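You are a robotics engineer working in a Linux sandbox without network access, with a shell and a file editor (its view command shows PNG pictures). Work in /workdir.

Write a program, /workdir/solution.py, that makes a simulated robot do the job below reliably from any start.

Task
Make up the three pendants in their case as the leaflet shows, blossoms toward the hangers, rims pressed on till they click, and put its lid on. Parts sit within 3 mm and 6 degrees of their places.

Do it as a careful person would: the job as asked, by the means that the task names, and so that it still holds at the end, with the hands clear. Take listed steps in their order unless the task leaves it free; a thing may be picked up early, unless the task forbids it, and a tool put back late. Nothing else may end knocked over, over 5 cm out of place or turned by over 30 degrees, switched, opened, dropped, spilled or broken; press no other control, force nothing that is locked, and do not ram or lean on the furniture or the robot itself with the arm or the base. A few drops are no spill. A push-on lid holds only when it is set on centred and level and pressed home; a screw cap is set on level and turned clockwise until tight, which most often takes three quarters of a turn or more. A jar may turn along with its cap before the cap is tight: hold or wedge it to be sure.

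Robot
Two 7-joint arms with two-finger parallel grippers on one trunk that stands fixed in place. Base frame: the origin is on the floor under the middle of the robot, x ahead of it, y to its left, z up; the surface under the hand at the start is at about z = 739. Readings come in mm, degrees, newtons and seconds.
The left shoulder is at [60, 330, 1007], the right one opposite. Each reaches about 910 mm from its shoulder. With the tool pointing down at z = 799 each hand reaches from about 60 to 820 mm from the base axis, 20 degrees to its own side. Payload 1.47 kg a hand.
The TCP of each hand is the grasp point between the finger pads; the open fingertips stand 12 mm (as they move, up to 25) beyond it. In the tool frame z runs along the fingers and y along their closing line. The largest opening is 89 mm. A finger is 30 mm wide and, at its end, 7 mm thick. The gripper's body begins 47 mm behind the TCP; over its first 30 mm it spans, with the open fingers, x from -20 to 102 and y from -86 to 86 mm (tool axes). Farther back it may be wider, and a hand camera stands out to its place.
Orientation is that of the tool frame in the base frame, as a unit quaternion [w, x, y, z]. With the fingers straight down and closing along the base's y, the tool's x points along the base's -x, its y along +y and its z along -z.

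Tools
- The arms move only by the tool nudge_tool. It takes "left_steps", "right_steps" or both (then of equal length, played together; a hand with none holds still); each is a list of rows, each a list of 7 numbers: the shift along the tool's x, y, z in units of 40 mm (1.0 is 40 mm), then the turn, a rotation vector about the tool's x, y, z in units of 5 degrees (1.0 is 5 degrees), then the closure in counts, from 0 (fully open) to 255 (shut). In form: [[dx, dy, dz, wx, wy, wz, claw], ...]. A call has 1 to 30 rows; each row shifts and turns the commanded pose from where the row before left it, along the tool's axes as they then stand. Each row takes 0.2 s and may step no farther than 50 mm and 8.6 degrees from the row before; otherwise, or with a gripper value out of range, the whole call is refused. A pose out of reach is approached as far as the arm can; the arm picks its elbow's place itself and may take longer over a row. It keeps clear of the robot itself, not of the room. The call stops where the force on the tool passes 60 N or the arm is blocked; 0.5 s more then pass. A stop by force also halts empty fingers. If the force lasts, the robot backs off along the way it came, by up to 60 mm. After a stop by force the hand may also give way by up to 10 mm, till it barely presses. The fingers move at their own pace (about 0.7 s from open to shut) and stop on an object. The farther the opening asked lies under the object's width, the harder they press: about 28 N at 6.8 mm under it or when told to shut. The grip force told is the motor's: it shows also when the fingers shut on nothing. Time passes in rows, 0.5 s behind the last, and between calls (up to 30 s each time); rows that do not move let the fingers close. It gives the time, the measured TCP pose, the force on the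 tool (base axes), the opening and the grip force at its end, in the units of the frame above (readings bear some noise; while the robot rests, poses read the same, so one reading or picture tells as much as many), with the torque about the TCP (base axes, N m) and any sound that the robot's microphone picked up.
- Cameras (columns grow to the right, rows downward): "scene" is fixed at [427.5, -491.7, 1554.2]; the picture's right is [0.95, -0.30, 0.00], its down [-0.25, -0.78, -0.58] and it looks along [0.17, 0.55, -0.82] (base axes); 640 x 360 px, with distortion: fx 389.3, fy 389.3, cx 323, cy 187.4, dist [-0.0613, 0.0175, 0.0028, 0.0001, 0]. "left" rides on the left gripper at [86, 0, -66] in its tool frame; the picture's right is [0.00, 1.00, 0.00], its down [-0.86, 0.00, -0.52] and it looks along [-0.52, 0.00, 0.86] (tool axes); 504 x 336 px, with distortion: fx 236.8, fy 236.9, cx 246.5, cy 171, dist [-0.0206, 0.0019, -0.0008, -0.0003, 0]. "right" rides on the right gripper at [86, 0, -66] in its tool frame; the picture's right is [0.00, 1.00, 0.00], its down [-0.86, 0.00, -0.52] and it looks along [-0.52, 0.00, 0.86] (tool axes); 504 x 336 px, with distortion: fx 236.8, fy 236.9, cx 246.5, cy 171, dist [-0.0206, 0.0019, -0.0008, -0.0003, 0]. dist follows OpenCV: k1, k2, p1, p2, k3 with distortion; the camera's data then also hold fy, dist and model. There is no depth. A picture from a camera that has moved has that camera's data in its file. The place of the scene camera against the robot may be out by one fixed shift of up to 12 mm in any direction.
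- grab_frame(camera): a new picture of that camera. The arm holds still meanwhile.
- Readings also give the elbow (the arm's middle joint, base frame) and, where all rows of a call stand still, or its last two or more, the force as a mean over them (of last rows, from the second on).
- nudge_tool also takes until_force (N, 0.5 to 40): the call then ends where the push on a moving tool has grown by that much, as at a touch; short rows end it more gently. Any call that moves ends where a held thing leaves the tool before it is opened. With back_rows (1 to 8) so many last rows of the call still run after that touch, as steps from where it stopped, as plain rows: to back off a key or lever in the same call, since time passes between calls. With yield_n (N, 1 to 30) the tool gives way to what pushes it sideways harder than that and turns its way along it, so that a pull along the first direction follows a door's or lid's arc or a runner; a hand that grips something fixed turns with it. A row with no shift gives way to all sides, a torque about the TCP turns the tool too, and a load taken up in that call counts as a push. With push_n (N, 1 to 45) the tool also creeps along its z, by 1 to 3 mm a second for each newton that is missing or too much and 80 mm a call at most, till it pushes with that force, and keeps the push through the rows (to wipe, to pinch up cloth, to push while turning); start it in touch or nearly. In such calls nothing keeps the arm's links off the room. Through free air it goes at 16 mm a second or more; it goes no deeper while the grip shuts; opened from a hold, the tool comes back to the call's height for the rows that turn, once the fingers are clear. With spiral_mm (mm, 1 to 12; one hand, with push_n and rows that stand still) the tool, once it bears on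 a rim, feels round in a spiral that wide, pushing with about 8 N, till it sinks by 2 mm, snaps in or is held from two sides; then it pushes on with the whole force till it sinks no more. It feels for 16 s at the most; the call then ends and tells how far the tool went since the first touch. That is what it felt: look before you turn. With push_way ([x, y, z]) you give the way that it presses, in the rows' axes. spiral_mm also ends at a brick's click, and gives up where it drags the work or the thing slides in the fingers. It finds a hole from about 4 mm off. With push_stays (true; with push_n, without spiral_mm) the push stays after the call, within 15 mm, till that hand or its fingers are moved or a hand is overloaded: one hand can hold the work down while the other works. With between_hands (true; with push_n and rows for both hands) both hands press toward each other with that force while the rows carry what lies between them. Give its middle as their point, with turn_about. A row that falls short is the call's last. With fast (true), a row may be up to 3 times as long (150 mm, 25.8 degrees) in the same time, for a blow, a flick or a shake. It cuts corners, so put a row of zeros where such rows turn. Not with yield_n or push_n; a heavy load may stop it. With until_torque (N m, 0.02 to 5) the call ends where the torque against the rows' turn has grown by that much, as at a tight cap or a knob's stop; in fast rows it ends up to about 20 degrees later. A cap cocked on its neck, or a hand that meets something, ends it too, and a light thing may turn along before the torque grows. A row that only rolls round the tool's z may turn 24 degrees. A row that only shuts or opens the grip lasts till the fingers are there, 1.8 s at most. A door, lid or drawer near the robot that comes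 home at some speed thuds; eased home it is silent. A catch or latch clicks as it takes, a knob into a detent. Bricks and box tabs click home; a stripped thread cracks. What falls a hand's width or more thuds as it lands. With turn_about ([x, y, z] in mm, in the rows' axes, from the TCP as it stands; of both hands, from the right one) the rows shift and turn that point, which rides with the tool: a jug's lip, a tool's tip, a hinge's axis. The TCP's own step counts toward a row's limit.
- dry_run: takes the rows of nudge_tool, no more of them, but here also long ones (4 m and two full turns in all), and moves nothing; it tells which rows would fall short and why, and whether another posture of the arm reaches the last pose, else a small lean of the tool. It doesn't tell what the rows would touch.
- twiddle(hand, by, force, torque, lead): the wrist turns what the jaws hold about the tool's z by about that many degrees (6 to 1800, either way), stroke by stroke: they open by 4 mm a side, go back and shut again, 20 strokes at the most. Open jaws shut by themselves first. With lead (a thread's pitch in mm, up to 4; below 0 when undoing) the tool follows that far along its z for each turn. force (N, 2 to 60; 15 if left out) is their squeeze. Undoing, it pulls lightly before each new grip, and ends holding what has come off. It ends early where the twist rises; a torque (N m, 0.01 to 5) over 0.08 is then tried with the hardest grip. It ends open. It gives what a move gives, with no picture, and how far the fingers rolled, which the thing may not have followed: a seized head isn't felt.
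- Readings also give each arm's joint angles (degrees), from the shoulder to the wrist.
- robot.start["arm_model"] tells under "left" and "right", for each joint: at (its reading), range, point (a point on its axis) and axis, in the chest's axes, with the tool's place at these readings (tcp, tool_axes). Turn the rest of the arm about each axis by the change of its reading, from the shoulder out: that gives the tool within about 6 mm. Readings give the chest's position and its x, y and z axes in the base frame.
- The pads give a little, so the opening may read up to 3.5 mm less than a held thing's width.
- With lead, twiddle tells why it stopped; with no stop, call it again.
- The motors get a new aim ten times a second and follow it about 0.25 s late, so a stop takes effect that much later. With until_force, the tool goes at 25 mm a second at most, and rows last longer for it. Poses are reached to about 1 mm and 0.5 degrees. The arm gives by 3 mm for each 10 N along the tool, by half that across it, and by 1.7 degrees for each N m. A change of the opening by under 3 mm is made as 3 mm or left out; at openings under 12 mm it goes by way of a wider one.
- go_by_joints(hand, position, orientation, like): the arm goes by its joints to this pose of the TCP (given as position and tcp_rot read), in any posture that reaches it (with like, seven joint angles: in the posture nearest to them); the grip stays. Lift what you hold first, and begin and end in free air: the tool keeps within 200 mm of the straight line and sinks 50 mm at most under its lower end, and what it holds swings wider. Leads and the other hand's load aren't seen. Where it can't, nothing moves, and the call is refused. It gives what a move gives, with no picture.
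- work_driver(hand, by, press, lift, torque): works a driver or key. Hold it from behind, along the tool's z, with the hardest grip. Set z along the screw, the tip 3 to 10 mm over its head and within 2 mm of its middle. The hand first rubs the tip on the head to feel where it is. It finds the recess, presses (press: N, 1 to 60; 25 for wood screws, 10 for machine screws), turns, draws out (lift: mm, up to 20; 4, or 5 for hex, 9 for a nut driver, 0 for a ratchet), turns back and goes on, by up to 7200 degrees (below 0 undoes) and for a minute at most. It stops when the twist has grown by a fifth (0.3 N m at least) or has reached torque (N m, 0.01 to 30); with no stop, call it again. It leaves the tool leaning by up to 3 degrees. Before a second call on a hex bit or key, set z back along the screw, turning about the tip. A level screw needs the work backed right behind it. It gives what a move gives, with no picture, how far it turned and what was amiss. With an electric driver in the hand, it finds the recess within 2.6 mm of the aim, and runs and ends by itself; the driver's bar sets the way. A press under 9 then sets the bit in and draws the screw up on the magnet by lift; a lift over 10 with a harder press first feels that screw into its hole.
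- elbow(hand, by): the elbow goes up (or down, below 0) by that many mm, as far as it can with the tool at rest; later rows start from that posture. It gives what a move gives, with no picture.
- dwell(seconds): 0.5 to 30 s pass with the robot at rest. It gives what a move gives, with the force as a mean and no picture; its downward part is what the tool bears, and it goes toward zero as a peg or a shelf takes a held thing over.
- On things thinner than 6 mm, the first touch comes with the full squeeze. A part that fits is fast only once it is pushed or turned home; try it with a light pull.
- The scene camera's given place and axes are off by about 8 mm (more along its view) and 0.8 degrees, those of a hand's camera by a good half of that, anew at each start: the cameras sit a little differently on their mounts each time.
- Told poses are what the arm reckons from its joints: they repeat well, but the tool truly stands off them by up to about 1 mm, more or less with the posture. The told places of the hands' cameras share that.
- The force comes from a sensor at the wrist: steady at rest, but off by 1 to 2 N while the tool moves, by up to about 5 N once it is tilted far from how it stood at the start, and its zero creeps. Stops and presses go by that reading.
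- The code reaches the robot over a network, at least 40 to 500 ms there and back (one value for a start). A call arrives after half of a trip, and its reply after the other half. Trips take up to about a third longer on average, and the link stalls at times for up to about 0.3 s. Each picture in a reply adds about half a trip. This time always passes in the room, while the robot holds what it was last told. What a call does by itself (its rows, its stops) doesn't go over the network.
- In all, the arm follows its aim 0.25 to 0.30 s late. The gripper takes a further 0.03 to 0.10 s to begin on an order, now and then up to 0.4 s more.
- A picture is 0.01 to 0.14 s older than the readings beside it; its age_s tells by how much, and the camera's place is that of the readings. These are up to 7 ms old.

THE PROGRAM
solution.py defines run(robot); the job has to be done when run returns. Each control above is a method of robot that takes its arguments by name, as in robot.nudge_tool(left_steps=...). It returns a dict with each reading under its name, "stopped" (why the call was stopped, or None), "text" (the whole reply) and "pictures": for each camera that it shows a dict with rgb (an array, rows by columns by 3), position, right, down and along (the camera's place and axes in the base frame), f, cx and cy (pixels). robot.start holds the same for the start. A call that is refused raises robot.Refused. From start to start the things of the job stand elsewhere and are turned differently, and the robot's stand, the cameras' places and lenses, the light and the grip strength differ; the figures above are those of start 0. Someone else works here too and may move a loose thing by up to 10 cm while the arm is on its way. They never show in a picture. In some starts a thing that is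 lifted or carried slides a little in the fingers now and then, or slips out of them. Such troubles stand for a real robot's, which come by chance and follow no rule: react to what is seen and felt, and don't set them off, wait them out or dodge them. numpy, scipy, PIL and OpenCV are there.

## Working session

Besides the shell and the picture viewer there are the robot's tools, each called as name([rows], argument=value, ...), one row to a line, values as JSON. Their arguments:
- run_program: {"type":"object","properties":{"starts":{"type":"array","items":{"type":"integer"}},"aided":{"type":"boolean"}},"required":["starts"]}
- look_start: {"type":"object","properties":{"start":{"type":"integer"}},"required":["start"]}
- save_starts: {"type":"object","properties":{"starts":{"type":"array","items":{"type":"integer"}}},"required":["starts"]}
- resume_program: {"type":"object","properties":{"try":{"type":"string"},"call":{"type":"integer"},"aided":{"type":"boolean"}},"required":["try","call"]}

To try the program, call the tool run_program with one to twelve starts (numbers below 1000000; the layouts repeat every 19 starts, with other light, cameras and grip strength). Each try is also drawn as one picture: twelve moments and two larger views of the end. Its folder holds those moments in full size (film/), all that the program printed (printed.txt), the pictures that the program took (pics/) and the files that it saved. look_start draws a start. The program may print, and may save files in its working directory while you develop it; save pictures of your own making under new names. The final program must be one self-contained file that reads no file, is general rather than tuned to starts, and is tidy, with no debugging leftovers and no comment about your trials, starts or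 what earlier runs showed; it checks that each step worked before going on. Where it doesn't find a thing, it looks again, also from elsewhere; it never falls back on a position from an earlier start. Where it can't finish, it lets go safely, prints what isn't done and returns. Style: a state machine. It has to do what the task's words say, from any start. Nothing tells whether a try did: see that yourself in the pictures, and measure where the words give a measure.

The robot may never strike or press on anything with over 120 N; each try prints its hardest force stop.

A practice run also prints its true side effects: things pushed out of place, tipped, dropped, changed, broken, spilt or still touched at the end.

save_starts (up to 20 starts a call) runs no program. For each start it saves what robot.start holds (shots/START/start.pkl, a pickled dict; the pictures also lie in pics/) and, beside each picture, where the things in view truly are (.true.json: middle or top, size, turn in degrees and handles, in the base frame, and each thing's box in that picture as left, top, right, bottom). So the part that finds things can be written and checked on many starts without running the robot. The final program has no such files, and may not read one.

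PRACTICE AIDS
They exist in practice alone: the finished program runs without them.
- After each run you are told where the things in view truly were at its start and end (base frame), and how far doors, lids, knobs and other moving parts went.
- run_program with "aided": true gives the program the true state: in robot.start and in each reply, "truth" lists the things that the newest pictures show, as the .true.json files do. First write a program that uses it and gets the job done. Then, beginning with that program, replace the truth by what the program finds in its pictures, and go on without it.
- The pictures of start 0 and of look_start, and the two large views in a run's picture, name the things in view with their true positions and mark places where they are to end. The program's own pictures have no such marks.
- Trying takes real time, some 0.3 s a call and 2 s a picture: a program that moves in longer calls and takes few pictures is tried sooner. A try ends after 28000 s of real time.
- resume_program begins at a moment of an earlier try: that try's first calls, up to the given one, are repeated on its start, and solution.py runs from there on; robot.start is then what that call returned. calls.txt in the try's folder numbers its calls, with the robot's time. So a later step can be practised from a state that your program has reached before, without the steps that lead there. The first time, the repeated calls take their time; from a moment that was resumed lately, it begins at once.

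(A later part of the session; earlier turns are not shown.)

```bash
        self.arms = [Arm(robot, name, readings) for name in ("left", "right")]
        self.table = Table(739.0)
        self.planner = Planner(self.table, self.arms)
        self.sightings = {arm: [] for arm in self.arms}
        self.calibrated, self.views, self.setbacks = False, [], 0
        self.arm = self.thing = self.plan = self.held = self.goal = None

    def run(self):
        state = State.SURVEY
        while state is not State.END:
            try:
                state = getattr(self, state.name.lower())()
            except (Setback, self.robot.Refused) as setback:
                print(f"{state.name.lower()}: {setback}")
                self.setbacks += 1
                state = State.END if state is State.FINISH else State.RECOVER
        undone = [str(thing) for thing in self.table.things if not thing.done]
        print("Not done: " + ", ".join(undone) if undone else "The pendants are made up and the lid is on.")

    # ---- moves that several states use

    def park(self, arm):
        """Up, and out of the other arm's way."""
        place = np.array([330, 470 * arm.side, self.table.z + 240])
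        if length(arm.pose.p - place) > 20:
            arm.claw = arm.counts(self.LOOK_OPENING)
            if arm.pose.p[2] < self.table.z + 180:
                arm.move(arm.in_reach(arm.aim.at_z(self.table.z + 190)))
            arm.swing(Pose.tool(place, arm.outward(place)))

    def take_turn(self, arm):
        for other in self.arms:
            if other is not arm:
                self.park(other)
        self.arm = arm

    def travel(self, goal):
        """Up, across and down again, no higher than what lies between demands."""
        arm, options = self.arm, []
        points = hand_points(arm.opening if self.held else max(arm.opening, self.LOOK_OPENING))
        if self.held:
            points = np.r_[points, self.table.body(self.thing, self.held)]
        for height in (20, 45, 60, 115, 160):
            ends = [arm.in_reach(pose.raised(max(self.table.z + height - pose(points)[:, 2].min(), 0)))
                    for pose in (arm.aim, goal)]
            swept = np.vstack([pose(points) for pose in arm.line(*ends, 12.0)])
            risk = self.table.risk(swept, [self.thing] if self.held else [])
            options.append((-risk - height / 40, ends))
        arm.move(*best(options)[1], goal, step=30.0 if self.held else 45.0)

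    def lookout(self, tool, point, height):
        """A pose over tool, with the fingertips this high, from which the camera looks down on a point."""
        pose = tool.raised(height - lowest_tip(tool, self.LOOK_OPENING))
        off = at_height((point - pose([86, 0, -66]))[:2], 0)
        return self.arm.in_reach(pose.moved(off * max(1 - 52 / length(off), 0)))

    def refind_case(self, view, hidden_by=()):
        """Bring the case's pose up to date from a close view."""
        table = self.table
        edges, hidden = scaled(case_edges(), table.scale), table.placed_bodies() + list(hidden_by)
        for radius, step, turns in ((3, 1.0, (-1, 0, 1)), (104, 2.0, (0,))):
            _, pose = search(edges, table.case, [view], radius, step, turns, hidden_by)
            score, pose = fit(edges, pose.at_z(table.z), [view], (3, 0.5, 0, 2), hidden_by=hidden)
            if score > 0.35:
                moved, table.case = length(pose.p - table.case.p), pose
                return moved
        raise Setback("the case is not where it was")

    def refind_held(self, view):
        """Measure how the thing sits in the fingers."""
        thing, table = self.thing, self.table
        edges = table.edges(thing, seated=thing.kind == "lid")
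        turns = (-4, -2, 0, 2, 4) if thing.period or thing.kind == "setting" else (0,)
        _, pose = search(edges, view.tool @ self.held, [view], 2.4, 0.6, turns)
        score, pose = fit(edges, pose, [view], (2, 0.3, 0.5, 5 if len(turns) > 1 else 0))
        if score < 0.2:
            raise Setback(f"the {thing} does not sit right in the fingers")
        if not thing.period and thing.kind == "glass":
            shown, turned = table.read_marks(thing, pose, [view])
            pose = turned if shown > 0.5 else pose
        self.held = view.tool.inverse @ pose

    def release(self):
        arm, self.held = self.arm, None
        arm.grip(arm.opening + 8)
        arm.move(arm.aim.raised(18), step=10.0)

    # ---- states

    def survey(self):
        """Pictures of the whole table, each time from slightly different places."""
        shift = rotation(z=137 * self.setbacks) @ [30 * min(self.setbacks, 1), 0, 0]
        self.views = []
        for arm in self.arms:
            self.take_turn(arm)
            self.park(arm)
            arm.claw = arm.counts(0)
            for x, y in self.SURVEY:
                place = np.array([x, y * arm.side, self.table.z + 175]) + shift
                arm.move(arm.in_reach(Pose.tool(place, 180, 15)))
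                self.views.append(arm.look())
        if not self.table.find_case(self.views):
            raise Setback("the case was not found")
        return State.FIND if self.calibrated else State.CALIBRATE

    def calibrate(self):
        """See the case from all round with each camera; that also gives table height and scale."""
        table = self.table
        for arm in [arm for arm in self.arms[::-1] if not self.sightings[arm]]:
            self.take_turn(arm)
            arm.claw = arm.counts(0)
            case, series, misses = table.case, [], 0
            middle = case([0, 0, FELT_TOP])
            for roll, pitch, where in self.CALIBRATION:
                pose = Pose.tool(middle, arm.outward(middle) + roll * arm.side, pitch)
                pose = arm.in_reach(pose @ Pose(np.negative(where)))
                arm.move(*([] if series else [arm.in_reach(pose.at_z(table.z + 175))]), pose)
                view = arm.look()
                score, pose = sight_case(case, view, 24)
                misses = 0 if score > 0.42 else misses + 1
                if misses == 0:
                    series.append((view, pose))
                elif misses == 2:
                    break
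            if len(series) < 8 or misses == 2:
                raise Setback("the case is not where it was")
            self.sightings[arm] = series
        table.z, table.scale, error = calibrate(list(self.sightings.values()))
        if error > 1.0:
            self.sightings = {arm: [] for arm in self.arms}
            raise Setback("the views of the case disagree")
        self.calibrated = True
        view, _ = self.sightings[self.arm][-2]
        table.case = table.case.at_z(table.z)
        self.refind_case(view)
        return State.FIND

    def find(self):
        self.table.find_things(self.views)
        return State.CHOOSE

    def choose(self):
        """The next thing in the leaflet's order: settings, glasses, rims, lid."""
        waiting = [thing for thing in self.table.things if not thing.done]
        if not waiting:
            return State.FINISH
        ready = [thing for thing in waiting if thing.kind == waiting[0].kind and thing.pose]
        if not ready:
            raise Setback(f"the {waiting[0]} was not found")
        self.thing = ready[self.setbacks % len(ready)]
        self.plan = self.planner.choose(self.thing)
        return State.LOOK

    def look(self):
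        """A close look at the thing, from over its grip."""
        table, thing, plan = self.table, self.thing, self.plan
        self.take_turn(plan.arm)
        self.arm.claw = self.arm.counts(self.LOOK_OPENING)
        height = max(table.z + 55, thing.pose.p[2] + thing.top + (55 if thing is table.lid else 25))
        self.travel(self.lookout(thing.pose @ plan.grip, thing.pose.p, height))
        view, expected = self.arm.look(), thing.pose
        if thing is table.lid:
            edges = table.edges(thing)
            _, pose = search(edges, expected, [view], 5, 1.0, np.arange(-3, 3.1, 0.5))
            score, pose = fit(edges, pose, [view], (3, 0.3, 0, 3))
        else:
            readings = table.identify(expected.p, [view], 4.8)
            score, pose = best(readings)
            seen = table.parts[[r[0] for r in readings].index(score)]
            if score > 0.3 and seen is not thing and not seen.done:
                thing.pose, seen.pose = seen.pose, pose
                self.setbacks += 0.25
                return State.CHOOSE
            score, pose = readings[table.parts.index(thing)]
            if thing.kind == "setting":
                _, pose = fit(table.edges(thing), pose, [view], (1, 0.3, 0, 3), (1.5, 1, 1))
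        if score < 0.25:
            raise Setback(f"the {thing} is not where it was")
        if thing.kind in ("rim", "lid"):
            turn = pose.yaw - expected.yaw
            pose = pose.turned(wrap(turn, thing.period or 1e-6) - turn)
        thing.pose = pose
        return State.PICK if abs(wrap(pose.yaw - expected.yaw)) < 12 else State.CHOOSE

    def pick(self):
        table, thing, plan, arm = self.table, self.thing, self.plan, self.arm
        tool, opening = thing.pose @ plan.grip, plan.width + Planner.SPARE_OPENING
        clearance = self.planner.clearance(thing, plan.grip)
        floor = LID_TOP * table.scale if thing is table.lid else 0.0
        contact = tool.raised(thing.pose.p[2] + floor - lowest_tip(tool, opening))
        arm.claw = arm.counts(opening)
        over = contact.raised(KNOB_TOP - LID_TOP + 5 if thing is table.lid else thing.top + 4)
        arm.move(over.at_z(max(arm.aim.p[2] - 25, over.p[2])), over, step=20.0)
        arm.touch(contact.p[2] - 3.5)
        error = arm.pose.p[2] - contact.p[2]
        if error > 3.5:
            raise Setback(f"the fingers met something over the {thing}")
        arm.move(tool.raised(error))
        arm.grip(0)
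        if abs(arm.opening - plan.width) > 3.5:
            raise Setback(f"the fingers did not close on the {thing}")
        self.held = arm.pose.inverse @ thing.pose
        self.held = self.held.moved([0, -self.held.p[1], 0])
        arm.move(arm.aim.raised(6), arm.aim.raised(20), step=8.0)
        self.refind_held(arm.look())
        return State.SET_DOWN if plan.spot else State.AIM

    def set_down(self):
        """Leave the thing on the table, where it can be taken with a better grip."""
        arm, tool = self.arm, self.plan.spot @ self.held.inverse
        self.travel(tool.raised(20))
        arm.move(tool.raised(7), step=10.0)
        arm.touch(tool.p[2] - 4)
        pose = arm.pose @ self.held
        self.thing.pose = Pose.level([*pose.p[:2], self.table.z], pose.yaw)
        self.release()
        return State.CHOOSE

    def aim(self):
        """Carry the thing to beside its seat, and see both in one picture."""
        table, thing, arm = self.table, self.thing, self.arm
        for _ in range(3):
            seat = table.seat(thing)
            tool = seat.turned(self.plan.turn) @ self.held.inverse
            hover = tool.raised(table.z + FELT_TOP + 32 - seat.p[2])
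            off = at_height((seat.p - hover([86, 0, -66]))[:2], 0)
            if thing is table.lid:
                way = rotation(z=hover.yaw) @ [1, 0, 0]
                self.travel(arm.in_reach(hover.moved(way * 85)))
            else:
                self.travel(arm.in_reach(hover.moved(off * (1 - 40 / length(off)))))
            view = arm.look()
            self.refind_held(view)
            hidden = [table.body(thing, view.tool @ self.held)]
            if self.refind_case(view, hidden) < 10:
                break
        self.goal = table.seat(thing)
        if thing.kind in ("glass", "rim"):
            setting = table.parts[list(SHAPES).index(thing.form)]
            edges = table.edges(setting, seated=True)
            _, pose = fit(edges, table.seat(setting), [view], (1, 0.1, 0, 2), (1.5, 1, 1), hidden)
            if length(pose.p - table.seat(setting).p) < 2:
                self.goal = pose.at_z(self.goal.p[2])
        return State.INSERT

    def insert(self):
        """Lower the thing by feel; if it lands on an edge, feel round until it goes in."""
        thing, arm = self.thing, self.arm
        tool = self.goal.turned(self.plan.turn) @ self.held.inverse
        over = tool.raised(self.ENTRY[thing.kind] + 3)
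        arm.move(over.at_z(arm.aim.p[2]), over.raised(4), over, step=15.0)
        arm.touch(tool.p[2] - 3)
        if arm.pose.p[2] - tool.p[2] > self.ENTRY[thing.kind] / 2:
            arm.push(12, spiral_mm=3)
        if thing.kind == "rim":
            arm.push(25)
            arm.move(arm.aim.raised(7), step=3.0)
        self.release()
        return State.PRESS if thing.kind in ("rim", "lid") else State.CHECK

    def press(self):
        """Press a rim home with both fingertips, or the lid by its knob."""
        table, thing, arm = self.table, self.thing, self.arm
        if thing is table.lid:
            opening, top, yaw = 0.0, KNOB_TOP, arm.outward(self.goal.p)
        else:
            opening, top, yaw = self.plan.width - 10, thing.top, arm.aim.yaw
        tool = Pose.tool(self.goal([0, 0, top * table.scale + fingertip(opening)]), yaw)
        arm.claw = arm.counts(opening)
        arm.move(tool.raised(max(arm.aim.p[2] - tool.p[2], 10)), tool.raised(7), step=10.0)
        arm.touch(tool.p[2] - 4)
        arm.push(45, rows=10)
        arm.move(tool.raised(20), step=10.0)
        return State.CHECK

    def check(self):
        """See that the thing sits in its place."""
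        table, thing, arm = self.table, self.thing, self.arm
        arm.claw = arm.counts(self.LOOK_OPENING)
        arm.move(self.lookout(arm.aim, self.goal.p, table.z + (95 if thing is table.lid else 62)))
        view, seat = arm.look(), self.goal.turned(self.plan.turn)
        edges = table.edges(thing, seated=True)
        score, pose = fit(edges, seat, [view], (2, 2, 3, 4))
        thing.pose, thing.done = pose, True
        return State.CHOOSE

    def recover(self):
        """Let go of what is held, get clear, and look the table over again."""
        arm = self.arm
        if self.held and arm.opening > 8:
            arm.touch(arm.aim.p[2] - 60)
        if self.held or arm.opening > 8:
            self.held = None
            arm.grip(arm.opening + 8)
        arm.move(arm.in_reach(arm.aim.raised(40)))
        return State.SURVEY if self.setbacks < self.MOST_SETBACKS else State.FINISH

    def finish(self):
        for arm in self.arms:
            self.park(arm)
        return State.END


def run(robot):
    Job(robot).run()
E
cat > dbg.py <<'E'


# ======== development instrumentation
import pickle, time, traceback, builtins
LOG = open('log.txt', 'w'); SHOTS = []; TRUTH = {}; CTX = {'state': '', 'job': None, 'calls': 0}
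def log(*a):
    LOG.write(' '.join(str(x) for x in a) + '\n'); LOG.flush()
def r1(x, n=1): return np.round(np.asarray(x, float), n).tolist()
def print(*a): builtins.print(*a); log('PRINT', *a)
def tname(t): return 'glazed case lid' if t.kind == 'lid' else f"{t.form} " + dict(setting='brass setting', glass='picture glass', rim='bronze rim')[t.kind]
def terr(t, pose):
    q = TRUTH.get(tname(t))
    if not q or pose is None: return None
    c = np.array(q['centre'][:2]) - (rotation(z=q['yaw']) @ [0, 6.2, 0])[:2] * (t.kind == 'setting')
    return r1(pose.p[:2] - c), r1(pose.p[2] - q['foot_top_z'][0]), r1(wrap(pose.yaw - q['yaw'], 360 if t.kind in ('setting', 'glass') else t.period or 1e-3)), 'tilt', r1(pose.tilt), q['tilt']
class Spy:
    def __init__(s, r): s.r, s.start, s.Refused = r, r.start, r.Refused
    def __getattr__(s, n):
        def f(**k):
            o = getattr(s.r, n)(**k); CTX['calls'] += 1
            for t in o.get('truth') or []: TRUTH[t['name']] = t
            if n != 'grab_frame':
                h = k.get('hand') or ('left' if 'left_steps' in k else 'right')
                opt = {a: b for a, b in k.items() if a in ('until_force', 'push_n', 'spiral_mm')}
                known = ('stopped', 'text', 'clock', 'pictures', 'truth', 'chest')
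                extra = {a: b for a, b in o.items() if not a.startswith(known + ('left_', 'right_'))}
                log('   ', CTX['calls'], o['clock'], n[:2], h[0], len(k.get(h + '_steps', [])), opt or '', o[h + '_position'], 'F', o[h + '_wrist_force'], 'w', o[h + '_grip_width'], 'q', [round(a) for a in o[h + '_joint angles']], (o['stopped'] or '')[:150], extra or '')
                if 'push_n' in k or 'hear' in o['text'] or 'sound' in o['text']: log('      TEXT', ' | '.join(l for l in o['text'].split('\n') if not l.startswith(('left', 'right', 'chest', 'truth')))[:700])
            return o
        return f
_look = Arm.look
def look(self):
    v = _look(self); j = CTX['job']
    SHOTS.append(dict(v.picture, tag=CTX['state'], thing=str(j.thing), hand=self.name, p=v.tool.p, R=v.tool.R, width=v.opening, mount=self.mount, held=j.held and (j.held.p, j.held.R), truth=list(TRUTH.values()), z=j.table.z, scale=j.table.scale, case=j.table.case and (j.table.case.p, j.table.case.R)))
    log('    shot', len(SHOTS) - 1)
    return v
Arm.look = look
_fit = fit
def fit(edges, pose, views, slack, *a, **k):
    s, p = _fit(edges, pose, views, slack, *a, **k)
    import sys
    who = sys._getframe(1).f_code.co_name
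    if who not in ('identify', 'sight_case'): log('    fit', who, round(s, 2), r1(p.p, 2), 'yaw', r1(p.yaw), 'tilt', r1(p.tilt), 'moved', r1(p.p - pose.p, 2), r1(wrap(p.yaw - pose.yaw)))
    return s, p
_sight = sight_case
def sight_case(*a):
    s, p = _sight(*a); log('    sight', round(s, 2), r1(p.p), r1(p.yaw)); return s, p
_cal = calibrate
def calibrate(series):
    o = _cal(series); log('    calib', r1(o, 3), [r1(s[0][0].mount, 2) for s in series]); return o
_ident = Table.identify
def identify(self, place, views, radius):
    o = _ident(self, place, views, radius); log('    ident', r1(place, 0), ' '.join('%s%s%2d' % (p.kind[0], p.form[0], 100 * s) for p, (s, _) in zip(self.parts, o))); return o
Table.identify = identify
def wrap_state(name):
    f = getattr(Job, name)
    def g(self):
        CTX['state'], CTX['job'] = name, self; t0 = time.process_time()
        log('==', name, self.thing)
        o = f(self); t = self.thing
        if name == 'find':
            for x in self.table.things: log('    found', x, x.done, terr(x, x.pose))
        if name == 'choose' and o is State.LOOK:
            p = self.plan; log('    plan', t, p.arm.name, 'roll', round(p.arm.roll(t.pose @ p.grip)), 'grip', round(p.grip.yaw), 'tilt', round(p.grip.tilt), 'turn', p.turn, 'spot', p.spot and r1(p.spot.p, 0))
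        if name in ('look', 'check'): log('    ERR', name, t, terr(t, t.pose))
        if name in ('pick', 'aim'): log('    ERR held', t, terr(t, self.arm.pose @ self.held), r1(self.held.p, 2))
        if name == 'aim': log('    goal', r1(self.goal.p, 2), 'tool', r1((self.goal.turned(self.plan.turn) @ self.held.inverse).p, 2))
        if name == 'check' and TRUTH.get('pendant case') and TRUTH.get(tname(t)):
            c = TRUTH['pendant case']; self.table.case, keep = Pose.level([*c['centre'][:2], c['foot_top_z'][0]], c['yaw']), self.table.case
            log('    TRUE seat-minus-thing', t, terr(t, self.table.seat(t)), TRUTH[tname(t)]['foot_top_z'], 'case', c['centre'], c['yaw']); self.table.case = keep
        if time.process_time() - t0 > 3: log('    cpu', round(time.process_time() - t0, 1))
        return o
    setattr(Job, name, g)
for s_ in State:
    if s_ is not State.END: wrap_state(s_.name.lower())
def run(robot):
    try: Job(Spy(robot)).run()
    except Exception: print(traceback.format_exc()[-900:])
    pickle.dump(SHOTS, open('shots.pkl', 'wb'))
E
cat > mk.sh <<'E'
#!/bin/sh
cd /workdir/dev
cat p1.py p2.py p3.py p4.py > prog.py
if [ "$1" = final ]; then cp prog.py ../solution.py; else cat prog.py dbg.py $1 > ../solution.py; fi
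python -m py_compile prog.py && echo built
E
chmod +x mk.sh; sed -i 's/    MOST_SETBACKS = 14/    MOST_SETBACKS = 3/' p4.py; ./mk.sh
cat > t8.py <<'E'
import json,pickle,time
from prog import *
class FakeRobot: pass
for s in range(19):
    T={}
    for c in ['scene','left','right']:
        for t in json.load(open(f'../shots/{s}/pics/000_{c}.true.json'))['things']: T[t['name']]=t
    r=FakeRobot(); r.start=pickle.load(open(f'../shots/{s}/start.pkl','rb'))
    j=Job(r); tb=j.table; c=T['pendant case']; tb.z=c['foot_top_z'][0]; tb.case=Pose.level([*c['centre'][:2],tb.z],c['yaw'])
    for t in tb.things:
        n='glazed case lid' if t.kind == 'lid' else f"{t.form} " + dict(setting='brass setting', glass='picture glass', rim='bronze rim')[t.kind]
        if n not in T: print('missing',n); continue
        q=T[n]; t.pose=Pose.level([*(np.array(q['centre'][:2]) - (rotation(z=q['yaw']) @ [0, 6.2, 0])[:2] * (t.kind == 'setting')),tb.z],q['yaw'])
    tb.clutter=cKDTree(np.array([[0,0.]]))
    o=[];t0=time.time()
    for t in tb.things:
        if not t.pose: continue
        try:
            c,_=j.planner.direct(t,t.pose); p=j.planner.choose(t)
            o.append('%s%s %s%.0f'%(t.form[:1],t.kind[0],p.arm.name[0].upper(),min(c,99))+(' t%d'%p.grip.tilt if p.grip.tilt>1 else '')+(' F r%d'%p.arm.roll(t.pose@p.grip) if p.spot else ''))
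        except Setback as e: o.append(str(e))
        t.done=True
    print(s,' | '.join(o),round(time.time()-t0,1))
E
python t8.py
```

```text
built
0 os R1 | rs R2 | ss L1 | og R1 | rg L1 | sg L0 | or R1 | rr R0 | sr L1 | l L2 t10 0.2
1 os L1 | rs R1 | ss L99 t10 F r1 | og R1 | rg L2 | sg R1 | or R1 | rr R0 | sr L1 | l R2 t18 0.2
2 os R2 | rs R1 | ss R99 t32 F r83 | og R1 | rg L1 | sg R99 t18 F r-35 | or R1 | rr R0 | sr R0 | l R0 0.3
3 os L1 | rs R1 | ss L1 | og L1 | rg L1 | sg L1 | or R1 | rr R0 | sr L1 | l R1 t10 0.1
4 os L2 | rs R1 | ss R1 | og L2 | rg L1 | sg L1 | or R1 | rr R0 | sr L99 t18 F r33 | l R2 t10 0.2
5 os L99 t39 F r46 | rs L1 | ss L1 | og L1 | rg R1 | sg L1 | or R99 F r32 | rr L0 | sr L1 | l R4 t25 0.3
6 os L1 | rs R1 | ss L5 | og L2 | rg L2 | sg L1 | or R1 | rr R0 | sr L1 | l R1 t10 0.1
7 os L1 | rs R1 | ss L2 | og R1 | rg L0 | sg L1 | or R1 | rr R99 t18 F r1 | sr L0 | l L2 t18 0.2
8 os L3 | rs R99 t10 F r73 | ss L99 t18 F r27 | og R1 | rg R3 | sg L99 F r1 | or R3 | rr R0 | sr R0 | l R4 t32 0.4
9 os L2 | rs R1 | ss R99 F r18 | og L2 | rg R0 | sg L1 | or L1 | rr R0 | sr L1 | l L3 t25 0.2
10 os L99 t25 F r80 | rs R2 | ss L0 | og R1 | rg L1 | sg L1 | or R3 | rr R0 | sr L0 | l L5 t32 0.2
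11 os L2 | rs R0 | ss L6 | og L2 | rg L1 | sg L1 | or R1 | rr R3 | sr L1 | l R3 t18 0.1
12 os R1 | rs R2 | ss L2 | og R1 | rg R3 | sg L1 | or R1 | rr R0 | sr L1 | l L3 t18 0.1
13 os L1 | rs R1 | ss L1 | og R3 | rg L1 | sg L1 | or R6 | rr R0 | sr R0 | l R3 t18 0.1
14 os L1 | rs R1 | ss L2 | og L2 | rg L99 t32 F r7 | sg L1 | or R1 | rr R0 | sr L1 | l L3 t25 0.3
15 os R1 | rs R1 | ss L4 | og R2 | rg L0 | sg R0 | or R1 | rr R0 | sr R0 | l L2 t18 0.1
16 os L2 | rs L2 | ss R1 | og R1 | rg R0 | sg R2 | or R1 | rr R0 | sr L0 | l R3 t18 0.1
17 os L3 | rs R1 | ss L0 | og R2 | rg L1 | sg L3 | or R1 | rr R0 | sr L1 | l R1 t10 0.1
18 os L1 | rs L1 | ss L99 t32 F r50 | og R99 F r-47 | rg L1 | sg L1 | or L4 | rr L0 | sr L1 | l L3 t18 0.3
```

```bash
cd /workdir/dev; ./mk.sh; wc -l ../solution.py
```

```text
built
1444 ../solution.py
```

run_program(starts=[3,4], aided=true)

```text
start 3: the program ran to its end; ended at 255 s after 157 calls; force stops 0; side effects: none; picture: runs/007_start3/film.png
truly, at the start (base frame, mm): pendant case middle [569.0, -35.0, 759.0], turned -87.0 degrees; oval brass setting middle [426.0, -101.0, 751.0], turned -54.0 degrees; oval picture glass middle [453.0, 14.0, 753.0], turned 25.0 degrees; round brass setting middle [311.0, -235.0, 751.0], turned 172.0 degrees; round picture glass middle [604.0, 199.0, 753.0], turned 55.0 degrees; square brass setting middle [424.0, 96.0, 751.0], turned -26.0 degrees; square picture glass middle [694.0, 160.0, 753.0], turned -120.0 degrees; glazed case lid middle [692.0, -13.0, 770.0], turned -85.0 degrees; oval bronze rim middle [704.0, -319.0, 752.0], turned 90.0 degrees; round bronze rim middle [643.0, -253.0, 752.0], turned 39.0 degrees; square bronze rim middle [674.0, 243.0,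 752.0], turned -130.0 degrees; red tape gun middle [594.0, 424.0, 776.0], turned 6.0 degrees
truly, at the end (base frame, mm): pendant case middle [569.0, -35.0, 759.0], turned -87.0 degrees; oval brass setting middle [426.0, -101.0, 751.0], turned -54.0 degrees; oval picture glass middle [453.0, 14.0, 753.0], turned 25.0 degrees; round brass setting middle [311.0, -235.0, 751.0], turned 172.0 degrees; square brass setting middle [424.0, 96.0, 751.0], turned -26.0 degrees; glazed case lid middle [692.0, -13.0, 770.0], turned -85.0 degrees; oval bronze rim middle [704.0, -319.0, 752.0], turned 90.0 degrees; round bronze rim middle [643.0, -253.0, 752.0], turned 39.0 degrees; purple painted pane middle [551.0, -494.0, 797.0], turned -89.0 degrees; blue painted pane middle [592.0, -493.0, 797.0], turned -89.0 degrees; red painted pane middle [634.0, -492.0, 797.0], turned -89.0 degrees; pane rack middle [613.0, -493.0, 760.0], turned -89.0 degrees; yellow painted pane middle [675.0, -491.0, 797.0], turned -89.0 degrees
truly, parts that move: brown carton right bottom flap turns from 90 (shut) to 0 (open) degrees: -0 at the start, -0 to -0 on the way, -0 at the end; brown carton back bottom flap turns from 90 (shut) to 0 (open) degrees: 0 at the start, 0 to 0 on the way, 0 at the end; brown carton right wall turns from 90 (shut) to 0 (open) degrees: 2 at the start, 2 to 2 on the way, 2 at the end; brown carton right top flap turns from 90 (shut) to 0 (open) degrees: -0 at the start, -0 to -0 on the way, -0 at the end; brown carton back top flap turns from 90 (shut) to 0 (open) degrees: 0 at the start, 0 to 0 on the way, 0 at the end; brown carton back wall turns from 90 (shut) to 0 (open) degrees: 178 at the start, 178 to 178 on the way, 178 at the end
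calibrate: the case is not where it was
calibrate: the case is not where it was
calibrate: the case is not where it was
Not done: oval setting, round setting, square setting, oval glass, round glass, square glass, oval rim, round rim, square rim, lid

start 4: the program ran to its end; ended at 332 s after 185 calls; force stops 0; side effects: none; picture: runs/007_start4/film.png
truly, at the start (base frame, mm): pendant case middle [595.0, -38.0, 751.0], turned -93.0 degrees; oval brass setting middle [610.0, 281.0, 743.0], turned -100.0 degrees; oval picture glass middle [473.0, -207.0, 744.0], turned 83.0 degrees; round brass setting middle [391.0, -303.0, 743.0], turned 93.0 degrees; round picture glass middle [665.0, 162.0, 744.0], turned -19.0 degrees; square brass setting middle [497.0, 77.0, 743.0], turned 74.0 degrees; square picture glass middle [558.0, 168.0, 744.0], turned -31.0 degrees; glazed case lid middle [733.0, -104.0, 762.0], turned -79.0 degrees; oval bronze rim middle [479.0, -283.0, 743.0], turned -173.0 degrees; round bronze rim middle [661.0, -318.0, 743.0], turned -35.0 degrees; square bronze rim middle [790.0, 237.0, 743.0], turned 23.0 degrees; purple painted pane middle [524.0, -466.0, 789.0], turned -95.0 degrees; blue painted pane middle [565.0, -470.0, 789.0], turned -95.0 degrees; red painted pane middle [606.0, -473.0, 789.0], turned -95.0 degrees; yellow painted pane middle [647.0, -477.0, 789.0], turned -95.0 degrees; pane rack middle [585.0, -471.0, 752.0], turned -95.0 degrees
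truly, at the end (base frame, mm): pendant case middle [605.0, -38.0, 751.0], turned -87.0 degrees; oval brass setting middle [603.0, 28.0, 763.0], turned -87.0 degrees; oval picture glass middle [473.0, -207.0, 744.0], turned 83.0 degrees; round brass setting middle [606.0, -38.0, 763.0], turned -86.0 degrees; round picture glass middle [665.0, 162.0, 744.0], turned -19.0 degrees; square brass setting middle [610.0, -104.0, 763.0], turned -88.0 degrees; square picture glass middle [558.0, 168.0, 744.0], turned -31.0 degrees; glazed case lid middle [733.0, -104.0, 762.0], turned -79.0 degrees; oval bronze rim middle [479.0, -283.0, 743.0], turned -173.0 degrees; round bronze rim middle [661.0, -318.0, 743.0], turned -35.0 degrees; square bronze rim middle [790.0, 237.0, 743.0], turned 23.0 degrees; purple painted pane middle [524.0, -466.0, 789.0], turned -95.0 degrees; blue painted pane middle [565.0, -470.0, 789.0], turned -95.0 degrees; red painted pane middle [606.0, -473.0, 789.0], turned -95.0 degrees; pane rack middle [585.0, -471.0, 752.0], turned -95.0 degrees; yellow painted pane middle [647.0, -477.0, 789.0], turned -95.0 degrees
truly, parts that move: brown carton right bottom flap turns from 90 (shut) to 0 (open) degrees: -0 at the start, -0 to -0 on the way, -0 at the end; brown carton right top flap turns from 90 (shut) to 0 (open) degrees: -0 at the start, -0 to -0 on the way, -0 at the end; brown carton right wall turns from 90 (shut) to 0 (open) degrees: 2 at the start, 2 to 2 on the way, 2 at the end
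insert: the right arm did not get there (stopped in row 8 (right hand): the held thing left the tool; the commanded pose is now the measured one)
choose: the square setting was not found
pick: the right arm did not get there (stopped in row 3 (right hand): the held thing left the tool; the commanded pose is now the measured one)
Not done: square setting, oval glass, round glass, square glass, oval rim, round rim, square rim, lid
```

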